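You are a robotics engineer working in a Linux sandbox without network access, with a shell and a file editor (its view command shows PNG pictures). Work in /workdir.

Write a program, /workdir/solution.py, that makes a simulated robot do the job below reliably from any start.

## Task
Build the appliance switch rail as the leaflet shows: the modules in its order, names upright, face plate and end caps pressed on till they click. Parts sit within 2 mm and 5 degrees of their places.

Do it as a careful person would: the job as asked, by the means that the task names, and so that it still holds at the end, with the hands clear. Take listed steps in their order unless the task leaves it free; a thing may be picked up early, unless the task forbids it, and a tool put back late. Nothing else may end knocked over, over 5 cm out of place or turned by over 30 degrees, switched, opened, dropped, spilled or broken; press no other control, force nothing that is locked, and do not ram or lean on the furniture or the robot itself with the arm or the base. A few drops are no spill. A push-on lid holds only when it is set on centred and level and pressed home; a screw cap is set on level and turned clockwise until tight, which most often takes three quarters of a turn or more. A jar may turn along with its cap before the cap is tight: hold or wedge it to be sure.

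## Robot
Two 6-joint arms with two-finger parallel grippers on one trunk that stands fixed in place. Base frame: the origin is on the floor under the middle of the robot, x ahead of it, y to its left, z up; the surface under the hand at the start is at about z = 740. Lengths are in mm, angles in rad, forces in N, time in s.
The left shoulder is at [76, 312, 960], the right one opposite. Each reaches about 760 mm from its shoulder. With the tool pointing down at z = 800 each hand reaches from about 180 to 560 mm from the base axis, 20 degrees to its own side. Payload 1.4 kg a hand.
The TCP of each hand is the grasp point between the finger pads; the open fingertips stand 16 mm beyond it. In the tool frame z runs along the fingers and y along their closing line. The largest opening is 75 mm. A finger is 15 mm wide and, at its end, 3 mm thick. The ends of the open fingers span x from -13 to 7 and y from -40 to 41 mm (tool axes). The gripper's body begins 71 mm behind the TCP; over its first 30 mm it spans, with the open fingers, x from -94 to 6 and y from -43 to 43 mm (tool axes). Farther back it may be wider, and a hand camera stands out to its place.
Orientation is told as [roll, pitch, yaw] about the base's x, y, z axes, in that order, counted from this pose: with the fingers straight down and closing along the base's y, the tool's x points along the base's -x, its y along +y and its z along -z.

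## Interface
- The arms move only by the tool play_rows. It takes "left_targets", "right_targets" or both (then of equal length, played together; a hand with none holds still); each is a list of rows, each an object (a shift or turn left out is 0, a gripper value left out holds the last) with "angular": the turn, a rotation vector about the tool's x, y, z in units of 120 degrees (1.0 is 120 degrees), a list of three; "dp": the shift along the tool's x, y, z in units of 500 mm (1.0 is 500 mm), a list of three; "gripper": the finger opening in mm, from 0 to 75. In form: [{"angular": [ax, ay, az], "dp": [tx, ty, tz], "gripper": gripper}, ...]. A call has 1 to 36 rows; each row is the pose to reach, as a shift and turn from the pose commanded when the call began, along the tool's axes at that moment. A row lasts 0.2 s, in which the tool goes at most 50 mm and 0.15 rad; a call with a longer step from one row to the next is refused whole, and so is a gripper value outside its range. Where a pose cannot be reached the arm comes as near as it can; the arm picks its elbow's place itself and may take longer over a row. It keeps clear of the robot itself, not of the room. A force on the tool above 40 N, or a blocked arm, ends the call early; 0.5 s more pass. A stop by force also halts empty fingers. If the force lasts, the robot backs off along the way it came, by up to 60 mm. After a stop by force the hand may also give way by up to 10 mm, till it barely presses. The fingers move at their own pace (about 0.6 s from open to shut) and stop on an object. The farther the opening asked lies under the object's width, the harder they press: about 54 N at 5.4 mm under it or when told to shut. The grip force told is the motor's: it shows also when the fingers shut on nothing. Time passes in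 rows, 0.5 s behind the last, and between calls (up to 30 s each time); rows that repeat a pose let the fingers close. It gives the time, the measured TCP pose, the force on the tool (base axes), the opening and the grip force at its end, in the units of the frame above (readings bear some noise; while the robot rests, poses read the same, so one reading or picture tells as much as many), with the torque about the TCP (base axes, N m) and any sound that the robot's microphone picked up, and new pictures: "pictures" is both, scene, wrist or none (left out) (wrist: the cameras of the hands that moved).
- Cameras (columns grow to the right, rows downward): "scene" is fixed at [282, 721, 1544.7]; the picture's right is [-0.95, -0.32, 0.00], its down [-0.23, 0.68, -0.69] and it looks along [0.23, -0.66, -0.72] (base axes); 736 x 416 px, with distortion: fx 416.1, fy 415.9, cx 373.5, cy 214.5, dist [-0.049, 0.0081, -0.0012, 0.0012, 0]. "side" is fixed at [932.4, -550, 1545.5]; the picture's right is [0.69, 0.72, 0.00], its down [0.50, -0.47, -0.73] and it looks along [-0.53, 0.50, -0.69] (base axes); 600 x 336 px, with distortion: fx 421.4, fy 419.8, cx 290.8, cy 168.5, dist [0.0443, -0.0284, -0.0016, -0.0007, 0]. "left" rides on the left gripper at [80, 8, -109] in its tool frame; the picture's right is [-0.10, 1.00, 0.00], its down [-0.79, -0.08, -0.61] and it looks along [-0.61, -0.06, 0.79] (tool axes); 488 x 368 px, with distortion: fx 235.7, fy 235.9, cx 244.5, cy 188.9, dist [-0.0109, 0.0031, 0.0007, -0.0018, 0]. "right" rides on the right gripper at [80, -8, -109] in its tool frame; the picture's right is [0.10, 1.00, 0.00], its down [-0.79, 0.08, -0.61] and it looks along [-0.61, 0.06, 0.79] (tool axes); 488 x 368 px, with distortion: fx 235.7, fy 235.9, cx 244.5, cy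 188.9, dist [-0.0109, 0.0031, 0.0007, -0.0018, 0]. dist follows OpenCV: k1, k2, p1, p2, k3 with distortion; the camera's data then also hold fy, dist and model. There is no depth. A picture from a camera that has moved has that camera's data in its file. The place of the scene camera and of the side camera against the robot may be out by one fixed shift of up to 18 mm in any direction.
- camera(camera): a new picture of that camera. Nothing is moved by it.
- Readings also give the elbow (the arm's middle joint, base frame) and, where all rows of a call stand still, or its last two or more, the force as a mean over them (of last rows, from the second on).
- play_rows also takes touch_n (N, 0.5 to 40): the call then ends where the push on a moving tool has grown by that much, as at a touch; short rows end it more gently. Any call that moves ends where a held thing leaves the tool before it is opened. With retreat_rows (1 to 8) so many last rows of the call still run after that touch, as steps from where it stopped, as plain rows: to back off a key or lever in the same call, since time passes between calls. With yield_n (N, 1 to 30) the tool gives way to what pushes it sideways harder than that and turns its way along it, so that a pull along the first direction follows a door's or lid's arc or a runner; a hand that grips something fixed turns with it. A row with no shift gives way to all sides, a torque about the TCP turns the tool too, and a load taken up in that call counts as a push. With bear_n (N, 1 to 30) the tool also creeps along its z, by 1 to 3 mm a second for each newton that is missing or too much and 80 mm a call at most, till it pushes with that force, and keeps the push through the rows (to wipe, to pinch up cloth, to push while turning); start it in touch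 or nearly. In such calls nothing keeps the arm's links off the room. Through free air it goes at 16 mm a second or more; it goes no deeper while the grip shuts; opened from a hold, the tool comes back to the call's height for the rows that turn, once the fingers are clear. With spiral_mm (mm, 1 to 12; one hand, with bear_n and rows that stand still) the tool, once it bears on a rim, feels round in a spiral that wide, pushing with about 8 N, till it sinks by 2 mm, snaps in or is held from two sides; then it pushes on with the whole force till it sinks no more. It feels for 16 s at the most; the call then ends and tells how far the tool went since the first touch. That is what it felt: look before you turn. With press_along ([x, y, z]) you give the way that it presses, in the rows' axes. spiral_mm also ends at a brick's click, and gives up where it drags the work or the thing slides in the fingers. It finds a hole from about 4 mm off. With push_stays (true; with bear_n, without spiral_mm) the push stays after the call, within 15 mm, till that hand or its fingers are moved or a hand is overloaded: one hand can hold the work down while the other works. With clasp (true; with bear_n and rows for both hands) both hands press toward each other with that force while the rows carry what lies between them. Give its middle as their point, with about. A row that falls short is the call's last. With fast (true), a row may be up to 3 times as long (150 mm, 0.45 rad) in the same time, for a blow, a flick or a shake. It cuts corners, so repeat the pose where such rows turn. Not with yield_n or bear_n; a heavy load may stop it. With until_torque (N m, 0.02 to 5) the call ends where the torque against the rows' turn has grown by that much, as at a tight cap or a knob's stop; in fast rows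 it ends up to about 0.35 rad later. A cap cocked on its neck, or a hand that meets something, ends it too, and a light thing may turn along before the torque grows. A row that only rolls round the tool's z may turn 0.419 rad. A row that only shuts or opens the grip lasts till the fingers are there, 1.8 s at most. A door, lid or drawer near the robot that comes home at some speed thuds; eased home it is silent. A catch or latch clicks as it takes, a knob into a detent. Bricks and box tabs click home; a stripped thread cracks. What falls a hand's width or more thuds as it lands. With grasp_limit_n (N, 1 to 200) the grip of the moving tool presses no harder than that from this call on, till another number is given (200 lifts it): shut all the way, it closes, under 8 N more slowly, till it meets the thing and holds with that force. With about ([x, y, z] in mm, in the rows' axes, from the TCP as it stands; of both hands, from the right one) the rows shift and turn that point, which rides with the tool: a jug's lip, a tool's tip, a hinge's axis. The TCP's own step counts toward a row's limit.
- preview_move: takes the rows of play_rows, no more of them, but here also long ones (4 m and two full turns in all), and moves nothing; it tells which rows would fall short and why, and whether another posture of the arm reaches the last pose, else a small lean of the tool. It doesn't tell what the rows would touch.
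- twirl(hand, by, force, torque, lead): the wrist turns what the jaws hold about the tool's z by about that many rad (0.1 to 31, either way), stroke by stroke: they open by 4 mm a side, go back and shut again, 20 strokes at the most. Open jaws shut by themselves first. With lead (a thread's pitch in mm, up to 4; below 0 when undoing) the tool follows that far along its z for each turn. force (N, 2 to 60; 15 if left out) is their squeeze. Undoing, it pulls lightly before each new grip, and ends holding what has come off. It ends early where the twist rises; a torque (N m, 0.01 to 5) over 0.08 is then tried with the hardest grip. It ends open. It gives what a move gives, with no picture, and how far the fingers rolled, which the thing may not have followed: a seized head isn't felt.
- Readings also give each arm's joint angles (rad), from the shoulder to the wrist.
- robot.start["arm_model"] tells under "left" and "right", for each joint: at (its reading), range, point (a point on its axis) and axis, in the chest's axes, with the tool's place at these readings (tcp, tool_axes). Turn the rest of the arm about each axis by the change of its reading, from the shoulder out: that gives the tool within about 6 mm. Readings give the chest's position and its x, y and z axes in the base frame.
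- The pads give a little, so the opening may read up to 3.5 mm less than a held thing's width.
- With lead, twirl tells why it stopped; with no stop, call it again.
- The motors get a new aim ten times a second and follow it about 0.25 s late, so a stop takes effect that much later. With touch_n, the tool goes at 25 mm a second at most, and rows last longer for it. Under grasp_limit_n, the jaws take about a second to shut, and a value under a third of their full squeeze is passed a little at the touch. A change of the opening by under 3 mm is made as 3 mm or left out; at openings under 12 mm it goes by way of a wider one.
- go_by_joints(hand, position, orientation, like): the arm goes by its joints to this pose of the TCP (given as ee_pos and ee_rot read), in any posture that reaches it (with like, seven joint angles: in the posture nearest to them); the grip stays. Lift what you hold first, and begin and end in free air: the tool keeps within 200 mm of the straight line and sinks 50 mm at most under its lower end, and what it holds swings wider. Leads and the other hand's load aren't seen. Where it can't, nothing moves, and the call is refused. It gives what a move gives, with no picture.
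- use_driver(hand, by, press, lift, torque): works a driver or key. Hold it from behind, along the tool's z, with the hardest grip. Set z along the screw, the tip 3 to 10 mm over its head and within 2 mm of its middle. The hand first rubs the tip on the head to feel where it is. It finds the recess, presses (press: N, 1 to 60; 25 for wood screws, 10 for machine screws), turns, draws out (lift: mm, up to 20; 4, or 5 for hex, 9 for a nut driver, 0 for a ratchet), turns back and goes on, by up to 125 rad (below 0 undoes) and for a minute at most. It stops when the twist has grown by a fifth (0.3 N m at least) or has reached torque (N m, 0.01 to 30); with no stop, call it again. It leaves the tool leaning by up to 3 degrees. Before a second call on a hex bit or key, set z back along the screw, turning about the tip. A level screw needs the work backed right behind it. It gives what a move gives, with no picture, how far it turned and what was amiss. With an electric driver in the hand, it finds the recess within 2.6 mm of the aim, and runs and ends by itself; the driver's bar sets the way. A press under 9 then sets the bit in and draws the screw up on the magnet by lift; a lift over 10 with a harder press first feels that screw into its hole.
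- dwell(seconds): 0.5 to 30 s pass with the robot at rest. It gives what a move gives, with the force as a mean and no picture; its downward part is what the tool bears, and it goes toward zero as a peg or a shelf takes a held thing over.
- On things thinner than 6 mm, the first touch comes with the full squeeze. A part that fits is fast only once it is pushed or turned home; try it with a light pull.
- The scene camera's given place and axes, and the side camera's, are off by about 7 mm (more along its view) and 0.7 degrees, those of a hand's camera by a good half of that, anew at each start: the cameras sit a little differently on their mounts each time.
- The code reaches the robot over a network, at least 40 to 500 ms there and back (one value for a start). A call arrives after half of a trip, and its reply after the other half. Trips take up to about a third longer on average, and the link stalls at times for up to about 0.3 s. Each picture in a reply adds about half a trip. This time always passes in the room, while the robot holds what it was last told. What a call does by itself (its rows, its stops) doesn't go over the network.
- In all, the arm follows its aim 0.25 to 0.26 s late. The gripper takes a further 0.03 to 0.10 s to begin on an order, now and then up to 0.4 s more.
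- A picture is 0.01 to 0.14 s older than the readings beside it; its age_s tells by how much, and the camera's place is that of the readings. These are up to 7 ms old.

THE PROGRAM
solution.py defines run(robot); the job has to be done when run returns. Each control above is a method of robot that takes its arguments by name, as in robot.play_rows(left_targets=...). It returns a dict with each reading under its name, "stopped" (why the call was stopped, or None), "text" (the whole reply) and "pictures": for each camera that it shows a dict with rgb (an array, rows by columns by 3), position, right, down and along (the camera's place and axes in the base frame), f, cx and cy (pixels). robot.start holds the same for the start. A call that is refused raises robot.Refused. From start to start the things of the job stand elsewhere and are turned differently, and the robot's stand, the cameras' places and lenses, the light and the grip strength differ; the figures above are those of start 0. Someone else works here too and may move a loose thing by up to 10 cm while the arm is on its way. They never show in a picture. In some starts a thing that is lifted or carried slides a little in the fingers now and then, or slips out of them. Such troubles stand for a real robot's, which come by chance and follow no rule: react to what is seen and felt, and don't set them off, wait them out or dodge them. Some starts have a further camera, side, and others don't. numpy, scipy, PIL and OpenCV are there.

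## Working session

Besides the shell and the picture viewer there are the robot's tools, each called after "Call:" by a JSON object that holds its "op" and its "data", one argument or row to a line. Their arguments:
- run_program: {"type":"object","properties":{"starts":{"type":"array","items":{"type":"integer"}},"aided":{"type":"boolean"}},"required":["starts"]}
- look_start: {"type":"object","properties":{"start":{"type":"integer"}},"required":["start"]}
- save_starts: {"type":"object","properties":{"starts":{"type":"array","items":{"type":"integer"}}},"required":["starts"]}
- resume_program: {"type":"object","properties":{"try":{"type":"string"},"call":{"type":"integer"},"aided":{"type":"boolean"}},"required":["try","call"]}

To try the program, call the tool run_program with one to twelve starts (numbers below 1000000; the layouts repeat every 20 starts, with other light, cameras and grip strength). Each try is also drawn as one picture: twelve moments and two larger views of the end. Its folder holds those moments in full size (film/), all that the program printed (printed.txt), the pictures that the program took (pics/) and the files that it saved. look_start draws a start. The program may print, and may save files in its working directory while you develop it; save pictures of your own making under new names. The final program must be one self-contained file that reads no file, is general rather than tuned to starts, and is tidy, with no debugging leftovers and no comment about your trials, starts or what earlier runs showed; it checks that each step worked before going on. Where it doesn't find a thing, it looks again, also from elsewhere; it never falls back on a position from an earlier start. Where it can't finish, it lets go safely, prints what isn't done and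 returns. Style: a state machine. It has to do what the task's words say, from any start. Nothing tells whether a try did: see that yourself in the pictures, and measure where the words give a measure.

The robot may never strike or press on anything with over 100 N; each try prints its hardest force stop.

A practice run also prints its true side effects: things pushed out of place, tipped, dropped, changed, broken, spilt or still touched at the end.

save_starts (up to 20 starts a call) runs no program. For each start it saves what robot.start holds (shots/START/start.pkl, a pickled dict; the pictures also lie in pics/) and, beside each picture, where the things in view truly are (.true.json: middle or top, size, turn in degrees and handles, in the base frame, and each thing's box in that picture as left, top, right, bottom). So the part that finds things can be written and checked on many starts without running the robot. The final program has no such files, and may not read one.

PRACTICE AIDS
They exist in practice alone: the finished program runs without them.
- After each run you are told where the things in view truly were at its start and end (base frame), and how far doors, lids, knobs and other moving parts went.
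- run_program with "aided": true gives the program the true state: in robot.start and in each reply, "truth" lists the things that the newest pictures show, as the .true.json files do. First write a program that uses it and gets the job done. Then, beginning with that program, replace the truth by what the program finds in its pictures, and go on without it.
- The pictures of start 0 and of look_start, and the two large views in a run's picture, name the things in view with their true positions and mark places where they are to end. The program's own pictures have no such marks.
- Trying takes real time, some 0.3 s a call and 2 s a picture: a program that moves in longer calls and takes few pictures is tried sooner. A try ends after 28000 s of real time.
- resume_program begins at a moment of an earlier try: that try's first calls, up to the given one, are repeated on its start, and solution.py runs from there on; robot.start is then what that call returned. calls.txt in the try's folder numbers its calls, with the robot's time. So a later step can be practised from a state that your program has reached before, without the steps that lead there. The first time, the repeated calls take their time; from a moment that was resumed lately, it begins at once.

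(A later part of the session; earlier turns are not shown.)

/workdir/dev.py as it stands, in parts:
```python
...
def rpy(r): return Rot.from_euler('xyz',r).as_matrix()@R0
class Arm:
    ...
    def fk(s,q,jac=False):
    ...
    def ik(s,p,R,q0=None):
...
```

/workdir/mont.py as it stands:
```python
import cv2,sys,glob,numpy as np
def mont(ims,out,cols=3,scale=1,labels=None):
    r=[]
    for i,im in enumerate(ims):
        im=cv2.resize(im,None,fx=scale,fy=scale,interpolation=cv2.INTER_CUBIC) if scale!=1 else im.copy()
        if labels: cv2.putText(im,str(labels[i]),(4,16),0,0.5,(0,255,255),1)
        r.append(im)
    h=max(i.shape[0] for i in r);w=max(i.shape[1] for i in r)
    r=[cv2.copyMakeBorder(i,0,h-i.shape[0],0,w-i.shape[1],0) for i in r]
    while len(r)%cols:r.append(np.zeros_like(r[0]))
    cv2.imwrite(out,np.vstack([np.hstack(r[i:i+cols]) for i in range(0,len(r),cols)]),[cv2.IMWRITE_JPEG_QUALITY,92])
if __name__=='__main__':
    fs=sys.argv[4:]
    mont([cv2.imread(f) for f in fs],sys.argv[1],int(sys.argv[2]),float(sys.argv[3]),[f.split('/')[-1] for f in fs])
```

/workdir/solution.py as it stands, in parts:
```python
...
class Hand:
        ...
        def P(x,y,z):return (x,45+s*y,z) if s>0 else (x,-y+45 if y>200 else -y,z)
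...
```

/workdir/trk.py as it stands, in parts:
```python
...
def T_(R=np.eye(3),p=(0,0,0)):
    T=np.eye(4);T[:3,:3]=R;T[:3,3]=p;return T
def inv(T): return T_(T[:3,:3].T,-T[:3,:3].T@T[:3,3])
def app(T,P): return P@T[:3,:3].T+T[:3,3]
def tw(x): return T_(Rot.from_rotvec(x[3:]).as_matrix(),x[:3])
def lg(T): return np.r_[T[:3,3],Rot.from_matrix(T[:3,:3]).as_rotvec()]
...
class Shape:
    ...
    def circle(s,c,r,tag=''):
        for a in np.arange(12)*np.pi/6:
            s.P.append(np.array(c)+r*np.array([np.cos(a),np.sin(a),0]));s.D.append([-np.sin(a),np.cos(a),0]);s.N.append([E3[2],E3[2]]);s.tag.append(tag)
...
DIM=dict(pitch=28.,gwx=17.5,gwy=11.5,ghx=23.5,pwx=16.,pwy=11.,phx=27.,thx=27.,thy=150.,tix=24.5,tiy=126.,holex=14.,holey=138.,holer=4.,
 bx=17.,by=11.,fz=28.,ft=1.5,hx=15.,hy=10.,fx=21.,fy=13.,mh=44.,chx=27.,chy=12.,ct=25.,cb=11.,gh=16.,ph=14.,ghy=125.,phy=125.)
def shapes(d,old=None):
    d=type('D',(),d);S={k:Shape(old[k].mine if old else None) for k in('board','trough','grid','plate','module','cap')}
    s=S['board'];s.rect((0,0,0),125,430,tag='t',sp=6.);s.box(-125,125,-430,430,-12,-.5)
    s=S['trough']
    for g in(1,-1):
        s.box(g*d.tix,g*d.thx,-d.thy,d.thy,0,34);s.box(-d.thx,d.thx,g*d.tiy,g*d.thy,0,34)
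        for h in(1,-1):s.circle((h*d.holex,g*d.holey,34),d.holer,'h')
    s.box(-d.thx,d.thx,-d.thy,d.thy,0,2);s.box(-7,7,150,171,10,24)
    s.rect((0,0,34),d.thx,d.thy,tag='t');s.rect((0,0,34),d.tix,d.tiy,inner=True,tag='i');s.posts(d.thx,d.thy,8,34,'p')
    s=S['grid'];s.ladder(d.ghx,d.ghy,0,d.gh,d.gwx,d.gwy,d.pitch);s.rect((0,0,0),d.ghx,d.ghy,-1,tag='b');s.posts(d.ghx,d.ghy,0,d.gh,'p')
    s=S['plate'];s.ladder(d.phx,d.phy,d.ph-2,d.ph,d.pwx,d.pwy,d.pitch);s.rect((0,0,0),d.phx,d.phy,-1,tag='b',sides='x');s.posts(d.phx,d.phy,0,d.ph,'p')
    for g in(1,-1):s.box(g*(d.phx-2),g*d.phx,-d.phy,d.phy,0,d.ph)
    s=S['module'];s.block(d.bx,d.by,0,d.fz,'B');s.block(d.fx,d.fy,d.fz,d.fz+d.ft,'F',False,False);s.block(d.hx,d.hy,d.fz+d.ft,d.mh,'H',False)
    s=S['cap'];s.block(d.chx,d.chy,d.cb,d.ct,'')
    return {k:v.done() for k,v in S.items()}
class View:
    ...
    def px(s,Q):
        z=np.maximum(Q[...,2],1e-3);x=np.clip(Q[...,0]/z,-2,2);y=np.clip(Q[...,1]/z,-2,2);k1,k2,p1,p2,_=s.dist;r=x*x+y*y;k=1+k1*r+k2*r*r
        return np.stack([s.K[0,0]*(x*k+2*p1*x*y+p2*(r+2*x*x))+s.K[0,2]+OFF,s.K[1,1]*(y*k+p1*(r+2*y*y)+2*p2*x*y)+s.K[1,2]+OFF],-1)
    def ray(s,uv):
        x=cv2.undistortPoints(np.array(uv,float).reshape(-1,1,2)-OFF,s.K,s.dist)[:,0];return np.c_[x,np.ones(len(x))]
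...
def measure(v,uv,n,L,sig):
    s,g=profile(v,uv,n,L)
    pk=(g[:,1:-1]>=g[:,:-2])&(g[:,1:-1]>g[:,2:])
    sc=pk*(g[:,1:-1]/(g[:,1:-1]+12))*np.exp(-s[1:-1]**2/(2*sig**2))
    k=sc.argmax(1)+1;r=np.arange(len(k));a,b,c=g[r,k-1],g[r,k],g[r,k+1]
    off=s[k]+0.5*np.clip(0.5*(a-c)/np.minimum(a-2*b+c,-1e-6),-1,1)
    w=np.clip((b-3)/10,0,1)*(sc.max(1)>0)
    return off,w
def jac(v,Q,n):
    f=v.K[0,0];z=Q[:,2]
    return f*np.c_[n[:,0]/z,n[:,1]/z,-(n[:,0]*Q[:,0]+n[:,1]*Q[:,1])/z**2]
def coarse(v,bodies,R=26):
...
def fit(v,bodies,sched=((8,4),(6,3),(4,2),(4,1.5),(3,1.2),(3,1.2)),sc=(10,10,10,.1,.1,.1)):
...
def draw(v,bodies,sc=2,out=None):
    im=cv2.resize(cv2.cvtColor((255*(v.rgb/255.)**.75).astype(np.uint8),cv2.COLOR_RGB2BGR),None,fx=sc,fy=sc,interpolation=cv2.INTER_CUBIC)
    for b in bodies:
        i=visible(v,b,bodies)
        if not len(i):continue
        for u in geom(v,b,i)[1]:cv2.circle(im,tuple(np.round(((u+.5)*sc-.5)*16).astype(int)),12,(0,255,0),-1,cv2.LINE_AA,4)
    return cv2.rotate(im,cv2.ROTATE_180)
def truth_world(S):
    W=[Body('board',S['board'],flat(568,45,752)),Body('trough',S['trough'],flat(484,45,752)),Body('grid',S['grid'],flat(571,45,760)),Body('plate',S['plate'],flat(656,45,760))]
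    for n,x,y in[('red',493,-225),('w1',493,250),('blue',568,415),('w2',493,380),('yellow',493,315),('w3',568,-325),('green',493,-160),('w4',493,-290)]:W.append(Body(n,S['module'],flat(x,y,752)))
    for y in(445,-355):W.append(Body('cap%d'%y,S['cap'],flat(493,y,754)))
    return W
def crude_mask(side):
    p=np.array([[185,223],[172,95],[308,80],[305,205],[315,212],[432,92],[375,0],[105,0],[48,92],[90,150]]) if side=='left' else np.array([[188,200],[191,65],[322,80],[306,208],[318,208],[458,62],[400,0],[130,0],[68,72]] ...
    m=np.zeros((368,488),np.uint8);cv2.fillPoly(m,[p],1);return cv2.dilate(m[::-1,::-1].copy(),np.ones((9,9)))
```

```bash
cd /workdir; sed -i "s/s.block(d.bx,d.by,0,d.fz,'B');/s.box(-d.bx,d.bx,-d.by,d.by,0,d.fz);s.rect((0,0,0),d.bx,d.by,-1,tag='Bb');s.posts(d.bx,d.by,0,d.fz,'Bp');/" trk.py
cat > g2.py <<'E'
import pickle,time
from trk import *
from dev import Arm,rpy
from mont import mont
np.set_printoptions(precision=1,suppress=True,linewidth=200)
S=shapes(DIM);W=truth_world(S)
def score(v):
    out=fit(v,W,((3,1.2),));a=b=0
    for bd,i,m,n,w in out:
        r=((m-v.px(app(inv(v.T)@bd.T,bd.shape.P[i])))*n).sum(1);a+=(w*np.exp(-r**2/2/.7**2)).sum();b+=len(i)
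    return a/b
V=[];ims=[]
for run,s in(('003_start1',1),('005_start2',2),('005_start6',6)):
    st=pickle.load(open(f'shots/{s}/start.pkl','rb'));log=pickle.load(open(f'runs/{run}/log.pkl','rb'))
    dq={'left':None,'right':None}
    for k,(side,p,R,r,c) in enumerate(log):
        if s==1 and k in(0,1,2,3,4,5,6,18,19) or c=='g':continue
        v=View((c if s==1 else r)['pictures'][side]);v.mask=crude_mask(side);A=Arm(st,side)
        q=np.array(r[side+'_joint angles'])[[0,1,3,4,5,6]];F=lambda q:T_(*A.fk(q)[::-1])
        C=inv(F(q))@v.T0
        cands=[dq[side]] if dq[side] is not None else [np.radians([0,0,0,a,b,0]) for a in(-5,0,5) for b in(-3,0,3)]
        best=None
        for d in cands:
            v.T=F(q+d)@C;coarse(v,W,12 if dq[side] is not None else 16);fit(v,W);fit(v,W);sc=score(v)
            if best is None or sc>best[0]:best=(sc,v.T.copy())
        v.T=best[1];Tt=v.T@inv(C);q2,e=A.ik(Tt[:3,3],Tt[:3,:3],q);dq[side]=q2-q if e<1 else dq[side]
        v.q=q;v.side=side;v.s=s;v.C=C;v.Tread=T_(rpy(r[side+'_ee_rot']),r[side+'_ee_pos'])
        print(s,k,side,round(best[0],2),'dq',np.degrees(q2-q),'tcp',Tt[:3,3]-F(q)[:3,3],'rot',np.degrees(lg(v.T@inv(v.T0))[3:]),'q',q)
        ims.append(draw(v,W,1));V.append(v)
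pickle.dump(V,open('v/V.pkl','wb'))
mont(ims[15:39],'v/m.jpg',4)
E
python3 g2.py
```

```text
1 7 left 0.7 dq [ -1.3   9.4 -18.3  15.6  -0.9   1.1] tcp [  2.4  10.2 -14.7] rot [0.5 6.6 1.5] q [0.3 1.  1.  0.3 1.8 0.2]
1 8 left 0.54 dq [ -1.8   7.1 -12.7  11.8  -1.2   0.5] tcp [  2.8  14.3 -12.9] rot [0.9 6.2 1.6] q [0.4 0.9 1.1 0.5 1.8 0.3]
1 9 left 0.53 dq [ -2.1   6.6 -11.9  11.6  -1.3   0.3] tcp [  5.6  16.9 -14.1] rot [1.7 6.2 1.7] q [0.5 0.9 1.2 0.4 1.9 0.4]
1 10 left 0.51 dq [-2.4  5.6 -9.5 10.2 -1.1 -0.1] tcp [ 5.2 18.6 -9.9] rot [2.2 6.  1.9] q [0.5 0.8 1.4 0.5 1.8 0.5]
1 11 left 0.52 dq [ -1.7   6.4 -10.6  10.4  -0.7   0.5] tcp [ 2.3 11.3 -6.8] rot [1.  6.2 1.9] q [0.3 0.8 1.4 0.7 1.7 0.3]
1 12 left 0.45 dq [ -0.7   7.2 -12.3  11.2  -0.3   1.5] tcp [ 1.2  3.3 -2.3] rot [-0.3  6.2  2.2] q [0.  0.8 1.3 0.8 1.6 0. ]
1 13 left 0.32 dq [-0.1  5.2 -9.3  8.4 -1.1  2.2] tcp [-0.4 -4.5 -1.2] rot [-2.4  4.   2.1] q [-0.2  0.9  1.1  0.9  1.5 -0.2]
1 14 left 0.46 dq [ 0.7  5.7 -9.1  9.  -0.6  3.3] tcp [-1.8 -7.3 -3.7] rot [-1.1  5.6  2.6] q [-0.1  0.7  1.4  1.   1.6 -1.7]
1 15 left 0.47 dq [ 0.   5.7 -9.1  9.  -0.2  2.3] tcp [-1.6 -0.9 -2.5] rot [0.6 5.6 2.3] q [ 0.1  0.7  1.4  1.   1.6 -1.5]
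1 16 left 0.51 dq [ -1.2   6.9 -11.8  10.5  -0.2   1.1] tcp [ 1.2  8.4 -1.9] rot [2.1 5.3 2.3] q [ 0.4  0.9  1.2  1.1  1.6 -1.2]
1 17 left 0.35 dq [ -0.5   9.2 -17.1  13.9   0.1   1.6] tcp [-3.4  5.3 -3.6] rot [1.9 6.4 1.9] q [ 0.3  1.   0.9  1.1  1.2 -1.2]
1 20 right 0.7 dq [ 1.  -2.   4.3 -4.2  1.2  0.6] tcp [-3.1  7.8  3.7] rot [ 0.5 -2.1 -0.2] q [0.4 1.1 0.9 0.4 1.9 0.3]
1 21 right 0.53 dq [ 0.7 -1.4  3.8 -4.8  0.8  0.4] tcp [ 0.4  5.7 -0.2] rot [ 0.8 -2.5 -0.1] q [0.5 1.  1.1 0.5 1.8 0.4]
1 22 right 0.5 dq [ 0.9 -2.   5.  -5.5  1.   0.8] tcp [-0.3  6.4 -3.5] rot [ 0.7 -2.6 -0.2] q [0.5 1.  1.  0.9 1.7 0.5]
1 23 right 0.49 dq [ 0.9 -2.3  5.3 -5.7  0.7  0.8] tcp [-0.6  5.3 -4.6] rot [ 0.1 -2.8 -0.1] q [0.2 0.9 1.2 0.9 1.6 0.2]
2 0 left 0.31 dq [ 0.2 -1.8  2.  -0.7 -0.1  4.3] tcp [-4.4 -3.8  4.1] rot [-1.  -0.4  4.1] q [0.2 0.7 0.8 1.5 1.6 0.2]
2 1 left 0.31 dq [ 0.3 -1.8  2.4 -1.1  0.2  4.4] tcp [-3.7 -3.6  3.2] rot [-0.5 -0.6  4.1] q [0.4 0.8 0.8 1.5 1.6 0.4]
2 2 left 0.4 dq [ 0.2 -2.3  3.2 -1.4 -0.2  4.1] tcp [-4.5 -5.1  3.7] rot [-0.9 -0.5  3.8] q [0.1 0.8 0.8 1.3 1.6 0.1]
2 3 left 0.45 dq [ 0.2 -1.9  2.4 -1.2 -0.3  4.1] tcp [-3.9 -5.5  3.6] rot [-1.1 -0.7  3.8] q [-0.   0.8  1.3  0.9  1.6 -0. ]
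2 4 left 0.41 dq [-0.  -2.   2.7 -1.2 -0.5  4. ] tcp [-4.3 -5.5  3.6] rot [-1.4 -0.6  3.7] q [-0.2  0.9  1.2  0.8  1.5 -0.2]
2 5 left 0.47 dq [-0.8 -1.   0.7  0.3 -0.2  3.4] tcp [-7.1  5.   4.4] rot [-0.2  0.   4.3] q [-0.1  0.8  1.4  1.   1.6 -1.7]
2 6 left 0.4 dq [-0.7 -1.4  1.2  0.1 -0.   3.5] tcp [-6.7  5.5  4.9] rot [-0.   0.   4.2] q [ 0.2  0.7  1.4  1.   1.6 -1.4]
2 7 left 0.42 dq [-0.6 -1.8  2.5 -0.6  0.1  3.3] tcp [-6.6  7.8  3. ] rot [0.1 0.9 3.9] q [ 0.4  0.8  1.2  1.   1.3 -1.1]
2 8 left 0.35 dq [-0.6 -1.8  3.  -0.7  0.1  3. ] tcp [-7.4  6.6  1.4] rot [0.2 2.2 3.1] q [ 0.2  1.   0.9  1.1  1.  -1.3]
2 9 left 0.51 dq [ 0.1 -1.6  2.3 -1.2 -0.   4.1] tcp [-3.9 -2.3  2.6] rot [-1.6 -0.4  3.7] q [0.4 0.8 1.3 0.7 1.7 0.3]
2 10 left 0.54 dq [ 0.1 -1.6  2.8 -1.7 -0.   3.9] tcp [-4.7 -2.1  1.1] rot [-2.6 -0.4  3. ] q [0.4 0.9 1.2 0.4 1.8 0.3]
2 11 left 0.65 dq [ 0.4 -1.5  2.8 -1.2 -0.   4. ] tcp [-6.6 -5.3  0.6] rot [-3.   0.1  2.3] q [0.3 1.  1.1 0.2 1.8 0.2]
2 18 right 0.27 dq [-0.8 -3.6  6.1 -4.6 -0.4  1.1] tcp [-0.1 -4.1 -0.9] rot [ 1.  -1.9 -1.8] q [0.2 0.7 0.8 1.5 1.6 0.2]
2 19 right 0.27 dq [-0.5 -3.6  6.5 -4.9 -0.2  1.3] tcp [ 0.1 -2.6 -2.1] rot [ 1.1 -1.7 -1.8] q [0.4 0.8 0.8 1.5 1.6 0.4]
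2 20 right 0.35 dq [-0.7 -3.9  7.2 -5.4 -0.3  1.1] tcp [-0.9 -4.2 -1.1] rot [ 0.7 -2.1 -1.7] q [0.1 0.8 0.8 1.4 1.6 0.1]
2 21 right 0.41 dq [-0.9 -2.1  4.  -4.1 -0.5  1. ] tcp [ 1.3 -4.6 -1.1] rot [ 1.  -2.1 -1.8] q [0.2 0.8 1.2 0.9 1.6 0.1]
2 22 right 0.35 dq [-0.9 -1.3  2.6 -3.1 -0.7  0.6] tcp [ 1.6 -5.1 -0.2] rot [ 0.7 -1.9 -1.4] q [-0.1  0.8  1.3  0.8  1.6 -0.1]
2 23 right 0.35 dq [-0.3 -0.9  2.  -3.5 -0.2  1.5] tcp [ 4.1 -0.9 -1.8] rot [ 0.4 -2.4 -1.7] q [ 0.1  0.7  1.4  1.   1.6 -1.5]
2 24 right 0.3 dq [-0.  -0.8  1.4 -2.7  0.1  1.7] tcp [ 3.9  1.5 -0.2] rot [ 0.7 -1.9 -1.8] q [ 0.4  0.8  1.2  1.1  1.6 -1.2]
2 25 right 0.31 dq [ 0.2 -1.   2.1 -3.1  0.7  2. ] tcp [ 3.3  2.  -0.6] rot [ 0.4 -1.6 -1.8] q [ 0.5  0.9  1.   1.   1.4 -1.1]
2 26 right 0.21 dq [ 0.3 -1.3  2.3 -3.   0.6  1.7] tcp [2.9 2.4 1.2] rot [ 0.1 -1.  -1.3] q [ 0.3  1.1  0.8  1.1  1.  -1.2]
2 27 right 0.43 dq [-0.5 -2.4  4.6 -4.3 -0.2  1.3] tcp [ 0.8 -3.1  0. ] rot [ 1.5 -1.7 -1.6] q [0.4 0.9 1.2 0.8 1.7 0.4]
2 28 right 0.52 dq [-0.5 -2.4  4.6 -4.2 -0.5  1.2] tcp [ 0.2 -3.5  2.4] rot [ 1.9 -1.5 -1.2] q [0.5 1.  1.1 0.5 1.8 0.4]
2 29 right 0.71 dq [-0.4 -2.4  4.4 -3.4 -0.8  1.2] tcp [-1.5 -2.3  4.4] rot [ 2.  -1.1 -0.7] q [0.4 1.1 1.  0.3 1.9 0.3]
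6 0 left 0.31 dq [-0.2 -4.9  5.9 -3.1 -0.6  0.1] tcp [-8.   1.4  9. ] rot [-1.1 -2.   0.2] q [0.2 0.6 0.9 1.5 1.6 0.2]
6 1 left 0.32 dq [ 0.2 -4.9  6.3 -3.5 -0.4  0.5] tcp [-7.5 -0.4  8.1] rot [-1.3 -1.8  0.2] q [0.4 0.8 0.8 1.5 1.6 0.4]
6 2 left 0.4 dq [-0.3 -6.   8.5 -4.8 -0.6 -0.1] tcp [-8.   1.6  8.4] rot [-0.7 -2.2  0.1] q [0.1 0.8 0.8 1.4 1.6 0.1]
6 3 left 0.46 dq [-0.5 -4.6  5.9 -3.6 -0.6 -0.3] tcp [-7.2  1.9  9.1] rot [-0.5 -2.3  0. ] q [-0.   0.8  1.3  0.9  1.6 -0. ]
6 4 left 0.37 dq [-0.4 -3.9  4.7 -2.4  0.4 -0.4] tcp [-7.6  3.  10. ] rot [ 0.9 -1.3  0.1] q [-0.2  0.9  1.2  0.8  1.5 -0.2]
6 5 left 0.47 dq [-1.  -2.6  2.1 -2.2 -0.3 -0.5] tcp [ 2.   6.9 10.3] rot [ 0.1 -2.7  0.4] q [-0.1  0.7  1.4  1.   1.6 -1.7]
6 6 left 0.4 dq [-0.6 -2.9  2.5 -2.3 -0.2 -0.4] tcp [1.9 3.9 9.9] rot [-0.6 -2.6  0.3] q [ 0.2  0.7  1.4  1.   1.6 -1.4]
6 7 left 0.41 dq [-0.7 -3.2  3.9 -3.  -0.  -0.5] tcp [1.7 5.4 8.5] rot [-1.  -2.3  0.2] q [ 0.4  0.8  1.2  1.   1.3 -1.1]
6 8 left 0.36 dq [-0.9 -3.7  5.6 -3.9 -0.1 -0.9] tcp [1.3 8.3 6.9] rot [-0.5 -2.4  0.1] q [ 0.2  1.   0.9  1.1  1.  -1.3]
6 9 left 0.51 dq [-0.  -4.5  6.2 -3.6 -0.6  0.2] tcp [-9.1  1.5  8.8] rot [-1.3 -1.6  0. ] q [0.4 0.8 1.3 0.7 1.7 0.3]
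6 10 left 0.54 dq [ 0.1 -4.8  7.6 -4.8 -0.5  0.2] tcp [-11.4   1.7   8.2] rot [-1.3 -1.7 -0.2] q [0.4 0.9 1.2 0.4 1.8 0.3]
6 11 left 0.64 dq [ 0.3 -5.1  8.6 -5.2 -0.4  0.2] tcp [-13.8   0.1   8.2] rot [-1.  -1.4 -0.4] q [0.3 1.  1.1 0.2 1.8 0.2]
6 18 right 0.32 dq [ 0.2  4.3 -6.8  5.1 -0.8 -3.6] tcp [-0.   1.4 -1.6] rot [-0.4  2.7  3.9] q [0.2 0.6 0.9 1.4 1.6 0.2]
6 19 right 0.33 dq [-0.2  5.4 -8.9  4.9 -0.8 -4. ] tcp [ 1.7 -1.4 -1.5] rot [-0.6  2.8  3.8] q [0.4 0.7 0.9 1.4 1.6 0.4]
6 20 right 0.37 dq [ 0.6  4.5 -7.7  5.9 -0.8 -3.5] tcp [-1.3  4.5 -1.4] rot [-0.   2.7  4.2] q [0.1 0.8 0.8 1.3 1.6 0.1]
6 21 right 0.46 dq [ 0.1  3.3 -5.4  4.8 -1.  -3.7] tcp [ 0.2  1.  -1.7] rot [0.  2.8 4. ] q [0.2 0.8 1.2 0.9 1.6 0.2]
6 22 right 0.41 dq [ 0.7  2.8 -4.7  4.8 -0.8 -3.5] tcp [-0.6  5.8 -2.1] rot [0.2 2.8 4.4] q [-0.1  0.8  1.3  0.8  1.6 -0. ]
6 23 right 0.39 dq [-0.1  1.1 -1.6  3.2 -0.9 -3.7] tcp [-4.1  1.7 -2. ] rot [0.9 2.7 3.6] q [ 0.1  0.7  1.4  1.   1.6 -1.5]
6 24 right 0.37 dq [-0.6  1.5 -2.4  3.7 -1.2 -4.4] tcp [-2.5 -2.7 -1.2] rot [0.3 3.  3.9] q [ 0.4  0.8  1.3  1.1  1.6 -1.2]
6 25 right 0.36 dq [-0.6  1.7 -2.7  3.9 -0.7 -4.4] tcp [-1.8 -5.8 -2.7] rot [-0.7  1.8  3.8] q [ 0.5  0.9  1.   1.   1.3 -1. ]
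6 26 right 0.29 dq [-0.2  1.9 -3.1  4.3 -0.7 -4.3] tcp [-4.9 -2.5 -3.2] rot [-0.2  0.6  3.5] q [ 0.3  1.1  0.7  1.1  1.  -1.2]
6 27 right 0.26 dq [-1.5  3.3 -6.4  6.2 -4.6 -6.4] tcp [-0.4 -4.9  0. ] rot [0.8 4.4 6. ] q [0.4 0.9 1.2 0.8 1.7 0.4]
6 28 right 0.56 dq [-0.4  4.  -6.9  5.8 -1.  -4.5] tcp [ 2.  -4.1 -8.5] rot [-3.2  3.   3.8] q [0.4 0.9 1.1 0.5 1.8 0.4]
6 29 right 0.75 dq [ 0.   4.5 -8.5  7.4 -0.7 -4.3] tcp [ 0.1 -0.7 -9.6] rot [-4.   3.3  3.5] q [0.4 1.1 1.  0.3 1.9 0.3]
```

View /workdir/v/m.jpg

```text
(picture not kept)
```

```bash
cd /workdir; cat > g3.py <<'E'
import pickle,time,trk
from trk import *
from mont import mont
np.set_printoptions(precision=2,suppress=True,linewidth=200)
V=pickle.load(open('v/V.pkl','rb'))
V=[v for k,v in enumerate(V) if k not in(6,15+24+21)]
d=dict(DIM);S0=shapes(d)
free=[k for k in d if k not in('ghy','ft')]
for it,(L,sig) in enumerate([(5,3),(5,2.5),(4,2),(4,2),(3,1.5),(3,1.2),(3,1.2)]):
    S=shapes(d,S0);W=truth_world(S)
    dS={}
    for k in free:
        e=dict(d);e[k]+=.01;S2=shapes(e,S0)
        for n in S:dS.setdefault(n,[]).append((S2[n].P-S[n].P)/.01)
    dS={id(S[n]):np.array(a) for n,a in dS.items()}
    m=len(free);H=np.eye(m)*2;g=np.zeros(m);res={}
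    for v in V:
        if v.T[2,3]>1020:continue
        out=fit(v,W,((L,sig),(L,sig)));Hv=np.eye(m+6)*1e-3;gv=np.zeros(m+6)
        for b,i,mm,n,w in out:
            M=inv(v.T)@b.T;Q=app(M,b.shape.P[i]);r=((mm-v.px(Q))*n).sum(1);a=jac(v,Q,n)
            J=np.c_[np.einsum('knj,nj->nk',dS[id(b.shape)][:,i],a@M[:3,:3]),-a,-np.cross(Q,a)]
            ww=w/(1+(r/(sig*.5))**2)*(Q[:,2]<260);Hv+=J.T@(J*ww[:,None]);gv+=J.T@(ww*r)
        X=Hv[:m,m:]@np.linalg.inv(Hv[m:,m:]);H+=Hv[:m,:m]-X@Hv[m:,:m];g+=gv[:m]-X@gv[m:]
    x=np.linalg.solve(H,g)
    for k,a in zip(free,x):d[k]+=a
    print({k:round(float(a),2) for k,a in d.items()})
pickle.dump((d,V),open('v/V2.pkl','wb'))
E
time python3 g3.py | tail -3
```

```text
{'pitch': 28.05, 'gwx': 18.19, 'gwy': 11.45, 'ghx': 23.49, 'pwx': 15.67, 'pwy': 11.13, 'phx': 27.06, 'thx': 26.9, 'thy': 150.25, 'tix': 23.96, 'tiy': 125.64, 'holex': 13.97, 'holey': 138.24, 'holer': 4.09, 'bx': 17.51, 'by': 10.61, 'fz': 28.28, 'ft': 1.5, 'hx': 14.6, 'hy': 10.2, 'fx': 21.03, 'fy': 12.92, 'mh': 43.64, 'chx': 26.27, 'chy': 11.29, 'ct': 24.15, 'cb': 10.52, 'gh': 15.69, 'ph': 13.15, 'ghy': 125.0, 'phy': 125.01}
{'pitch': 28.05, 'gwx': 18.19, 'gwy': 11.45, 'ghx': 23.49, 'pwx': 15.67, 'pwy': 11.12, 'phx': 27.06, 'thx': 26.91, 'thy': 150.25, 'tix': 23.96, 'tiy': 125.65, 'holex': 13.97, 'holey': 138.25, 'holer': 4.09, 'bx': 17.51, 'by': 10.6, 'fz': 28.29, 'ft': 1.5, 'hx': 14.6, 'hy': 10.21, 'fx': 21.02, 'fy': 12.92, 'mh': 43.64, 'chx': 26.27, 'chy': 11.3, 'ct': 24.13, 'cb': 10.53, 'gh': 15.68, 'ph': 13.14, 'ghy': 125.0, 'phy': 125.01}
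{'pitch': 28.05, 'gwx': 18.19, 'gwy': 11.45, 'ghx': 23.49, 'pwx': 15.67, 'pwy': 11.12, 'phx': 27.06, 'thx': 26.91, 'thy': 150.25, 'tix': 23.95, 'tiy': 125.65, 'holex': 13.97, 'holey': 138.25, 'holer': 4.09, 'bx': 17.51, 'by': 10.6, 'fz': 28.29, 'ft': 1.5, 'hx': 14.6, 'hy': 10.21, 'fx': 21.02, 'fy': 12.92, 'mh': 43.65, 'chx': 26.28, 'chy': 11.3, 'ct': 24.11, 'cb': 10.54, 'gh': 15.68, 'ph': 13.14, 'ghy': 125.0, 'phy': 125.01}
real	0m17.747s
user	0m18.994s
sys	0m0.376s
```

```bash
cd /workdir; cat > f1.py <<'E'
import pickle,cv2,numpy as np
from mont import mont
log=pickle.load(open('runs/005_start2/log.pkl','rb'))
ims=[]
for side,p,R,r,c in log:
    if c=='g':
        print(side,r[side+'_grip_width'])
        ims.append(cv2.cvtColor((255*(r['pictures'][side]['rgb']/255.)**.8).astype(np.uint8),cv2.COLOR_RGB2BGR)[120:])
mont([ims[0],ims[6],ims[3],ims[9],ims[5],ims[11]],'v/m.jpg',2,1.5)
E
python3 f1.py
```

```text
left 74.9
left 60.1
left 44.9
left 30.0
left 14.9
left 0.0
right 74.9
right 60.1
right 44.9
right 30.0
right 14.9
right 0.0
```

View /workdir/v/m.jpg

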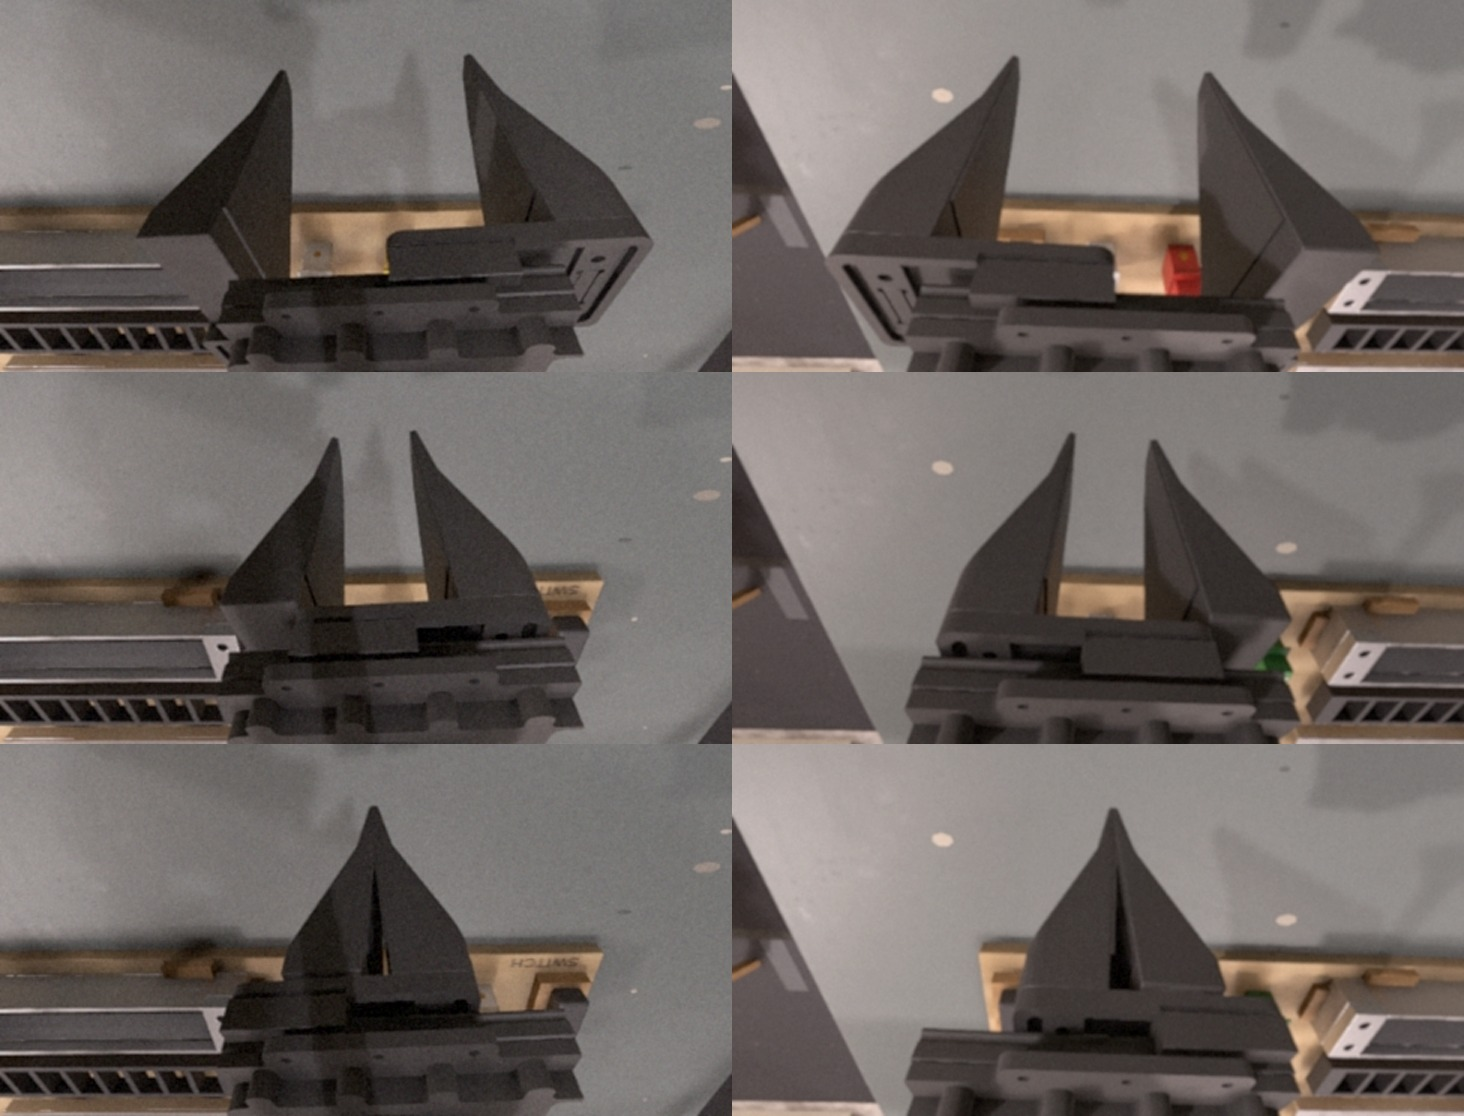

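```bash
cd /workdir; cat > f2.py <<'E'
import pickle,cv2,numpy as np
from trk import *
from dev import rpy
from mont import mont
np.set_printoptions(precision=2,suppress=True,linewidth=200)
items=[]
def add(key,side,r,pic):
    v=View(pic);C=inv(T_(rpy(r[side+'_ee_rot']),r[side+'_ee_pos']))@v.T0
    items.append((key,side,r[side+'_grip_width'],v,C))
for s in(2,6):
    for side,p,R,r,c in pickle.load(open(f'runs/005_start{s}/log.pkl','rb')):
        if c=='g':add((s,side),side,r,r['pictures'][side])
for s in range(20):
    r=pickle.load(open(f'shots/{s}/start.pkl','rb'))
    for side in('left','right'):add((s,side),side,r,r['pictures'][side])
Cn={}
for side in('left','right'):
    Cs=np.array([lg(i[4]) for i in items if i[1]==side]);print(side,Cs.mean(0),Cs.std(0));Cn[side]=tw(Cs.mean(0));print(np.round(Cn[side],4).tolist())
a75=[(137,236),(158,205),(262,105),(281,72),(286,71),(290,85),(292,130),(290,275)];a30=[(222,232),(236,202),(318,102),(332,67),(337,67),(339,80),(342,130),(345,262)]
b75=[(652,238),(608,175),(490,92),(472,55),(466,56),(464,66),(467,110),(486,225)];b30=[(552,250),(518,190),(432,100),(416,60),(411,61),(410,70),(414,120),(428,228)]
v=items[0][3];X=[]
for g,A,B in((-1,a75,a30),(1,b75,b30)):
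    for a,b in zip(A,B):
        ra,rb=v.ray(np.array([a,b])/1.5+(0,120))@Cn['left'][:3,:3].T;o=Cn['left'][:3,3]
        t=np.linalg.lstsq(np.c_[ra,-rb],np.array([0,g*22.5,0]),rcond=None)[0];X.append(o+ra*t[0]-(0,g*37.5,0))
X=np.array(X);print(X)
rows=[];G=np.repeat([-1,1],8)
for f in(0,8):
    for k in range(7):
        n=[5,14,10,1,4,8,12][k]
        for t in(np.arange(n)+.5)/n:
            w=np.zeros(16);w[f+k]=1-t;w[f+k+1]=t;d=np.zeros(16);d[f+k]=-1;d[f+k+1]=1;rows.append((w,d,k))
Wm=np.array([r[0] for r in rows]);Dm=np.array([r[1] for r in rows]);Kk=np.array([r[2] for r in rows])
def pts(X,side,g):
    m=np.array([1,1 if side=='left' else -1,1]);Y=(X+np.outer(G,(0,g/2,0)))*m;return Wm@Y,Dm@Y,m
keys=sorted({i[0] for i in items});C={k:Cn[k[1]].copy() for k in keys}
def meas(it,Cc,L,sig):
    key,side,g,v,_=it;P,D,m=pts(X,side,g);M=inv(Cc);Q=app(M,P);uv=v.px(Q);t=v.px(Q+.01*D@M[:3,:3].T)-uv;t/=np.linalg.norm(t,axis=1)[:,None];n=np.c_[-t[:,1],t[:,0]]
    off,w=measure(v,uv,n,L,sig)
    if g<20:w=w*(Kk<3)
    return Q,uv,n,off,w,M,m
for key in keys:
    it=[i for i in items if i[0]==key][0];v=it[3];best=[]
    Q,uv,n,*_=meas(it,C[key],3,1)
    gx=cv2.GaussianBlur(v.img.sum(2),(0,0),1.)
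    c=np.array(np.meshgrid(*[np.arange(-7,7.1,1.)]*3)).reshape(3,-1).T
    U=v.px(Q[None]+c[:,None]);sg=np.where(np.arange(len(Q))<len(Q)//2,1,-1)*(1 if key[1]=='left' else -1)
    f=lambda U:cv2.remap(gx,U[...,0].astype('f'),U[...,1].astype('f'),1)
    e=(f(U-1.5*n)-f(U+1.5*n))*sg;sc=(e/(np.abs(e)+40)).sum(1);C[key]=C[key]@T_(p=-c[sc.argmax()])
X0=X.copy()
for L,sig in[(5,3),(4,2),(4,2),(3,1.5),(3,1.2),(3,1.2),(3,1),(3,1)]:
    N=48+6*len(keys);H=np.zeros((N,N));gg=np.zeros(N);H[:48,:48]=np.eye(48)*.05;gg[:48]=.05*(X0-X).ravel()
    for j,key in enumerate(keys):
        s=slice(48+6*j,54+6*j);pr=1/np.array([2.5]*3+[.005]*3)**2;H[s,s]+=np.diag(pr);gg[s]-=pr*lg(inv(Cn[key[1]])@C[key])
    for it in items:
        j=keys.index(it[0]);Q,uv,n,off,w,M,m=meas(it,C[it[0]],L,sig);a=jac(it[3],Q,n)
        J=np.zeros((len(Q),N));J[:,:48]=(Wm[:,:,None]*((a@M[:3,:3])*m)[:,None]).reshape(-1,48);J[:,48+6*j:54+6*j]=-np.c_[a,np.cross(Q,a)]
        ww=w/(1+(off/sig*2)**2);H+=J.T@(J*ww[:,None]);gg+=J.T@(ww*off)
    x=np.linalg.solve(H,gg);X=X+x[:48].reshape(16,3)
    for j,key in enumerate(keys):C[key]=C[key]@tw(x[48+6*j:54+6*j])
print(X)
O=np.array([np.r_[C[k][:3,3]-Cn[k[1]][:3,3],np.degrees(lg(inv(Cn[k[1]])@C[k])[3:])] for k in keys]);print(O.mean(0),O.std(0),np.abs(O).max(0))
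pickle.dump((X,C,Cn),open('v/fing.pkl','wb'))
ims=[]
for it in items[:6:2]+items[24:33]:
    Q,uv,n,off,w,M,m=meas(it,C[it[0]],3,1);im=cv2.resize(it[3].rgb[...,::-1],None,fx=1.2,fy=1.2)
    for u in uv:cv2.circle(im,tuple(np.round(((u+.5)*1.2-.5)*16).astype(int)),12,(0,255,0),-1,cv2.LINE_AA,4)
    ims.append(im[160:390,40:560])
mont(ims,'v/m.jpg',3)
E
python3 f2.py
```

```text
left [  79.97    8.23 -108.76   -0.5    -0.55    1.6 ] [0.48 0.63 0.31 0.   0.   0.  ]
[[-0.0977, -0.7869, -0.6094, 79.968], [0.9952, -0.0775, -0.0595, 8.2293], [-0.0004, -0.6123, 0.7907, -108.7564], [0.0, 0.0, 0.0, 1.0]]
right [  80.18   -8.14 -109.76   -0.53   -0.48    1.42] [0.31 0.42 0.21 0.   0.   0.  ]
[[0.0974, -0.7869, -0.6093, 80.1764], [0.9952, 0.0768, 0.0598, -8.1415], [-0.0002, -0.6122, 0.7907, -109.763], [0.0, 0.0, 0.0, 1.0]]
[[  3.61 -20.74 -58.05]
 [  2.8  -20.35 -48.03]
 [ -2.37  -3.82   1.79]
 [  0.11   0.7   21.36]
 [  0.02   2.79  21.99]
 [ -8.24   2.45  23.14]
 [-22.55   2.55   8.52]
 [-55.03   2.54 -40.41]
 [  1.85  27.75 -65.14]
 [  7.4   23.65 -51.26]
 [ -4.44  10.62   1.37]
 [  4.41   6.23  15.12]
 [  3.     4.37  17.04]
 [ -1.72   3.87  16.97]
 [-15.99   3.59   5.4 ]
 [-45.72   5.44 -29.39]]
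[[  5.81 -24.18 -57.83]
 [  6.19 -23.73 -52.94]
 [  5.97  -6.35 -11.12]
 [  6.07  -0.67  19.21]
 [  1.63   0.81  16.85]
 [ -5.25   1.    16.19]
 [-18.11   0.9    2.56]
 [-54.72  -1.3  -40.54]
 [  3.93  26.06 -65.16]
 [  5.96  24.4  -48.87]
 [  5.99   8.51 -10.97]
 [  5.99   3.64  15.73]
 [  5.12   1.44  16.66]
 [ -4.88   1.27  16.05]
 [-17.09   1.29   2.93]
 [-45.88   3.14 -29.45]]
[-0.31 -0.1   0.4   0.   -0.02  0.01] [3.17 2.38 3.56 0.14 0.13 0.18] [6.67 5.8  7.32 0.29 0.33 0.47]
```

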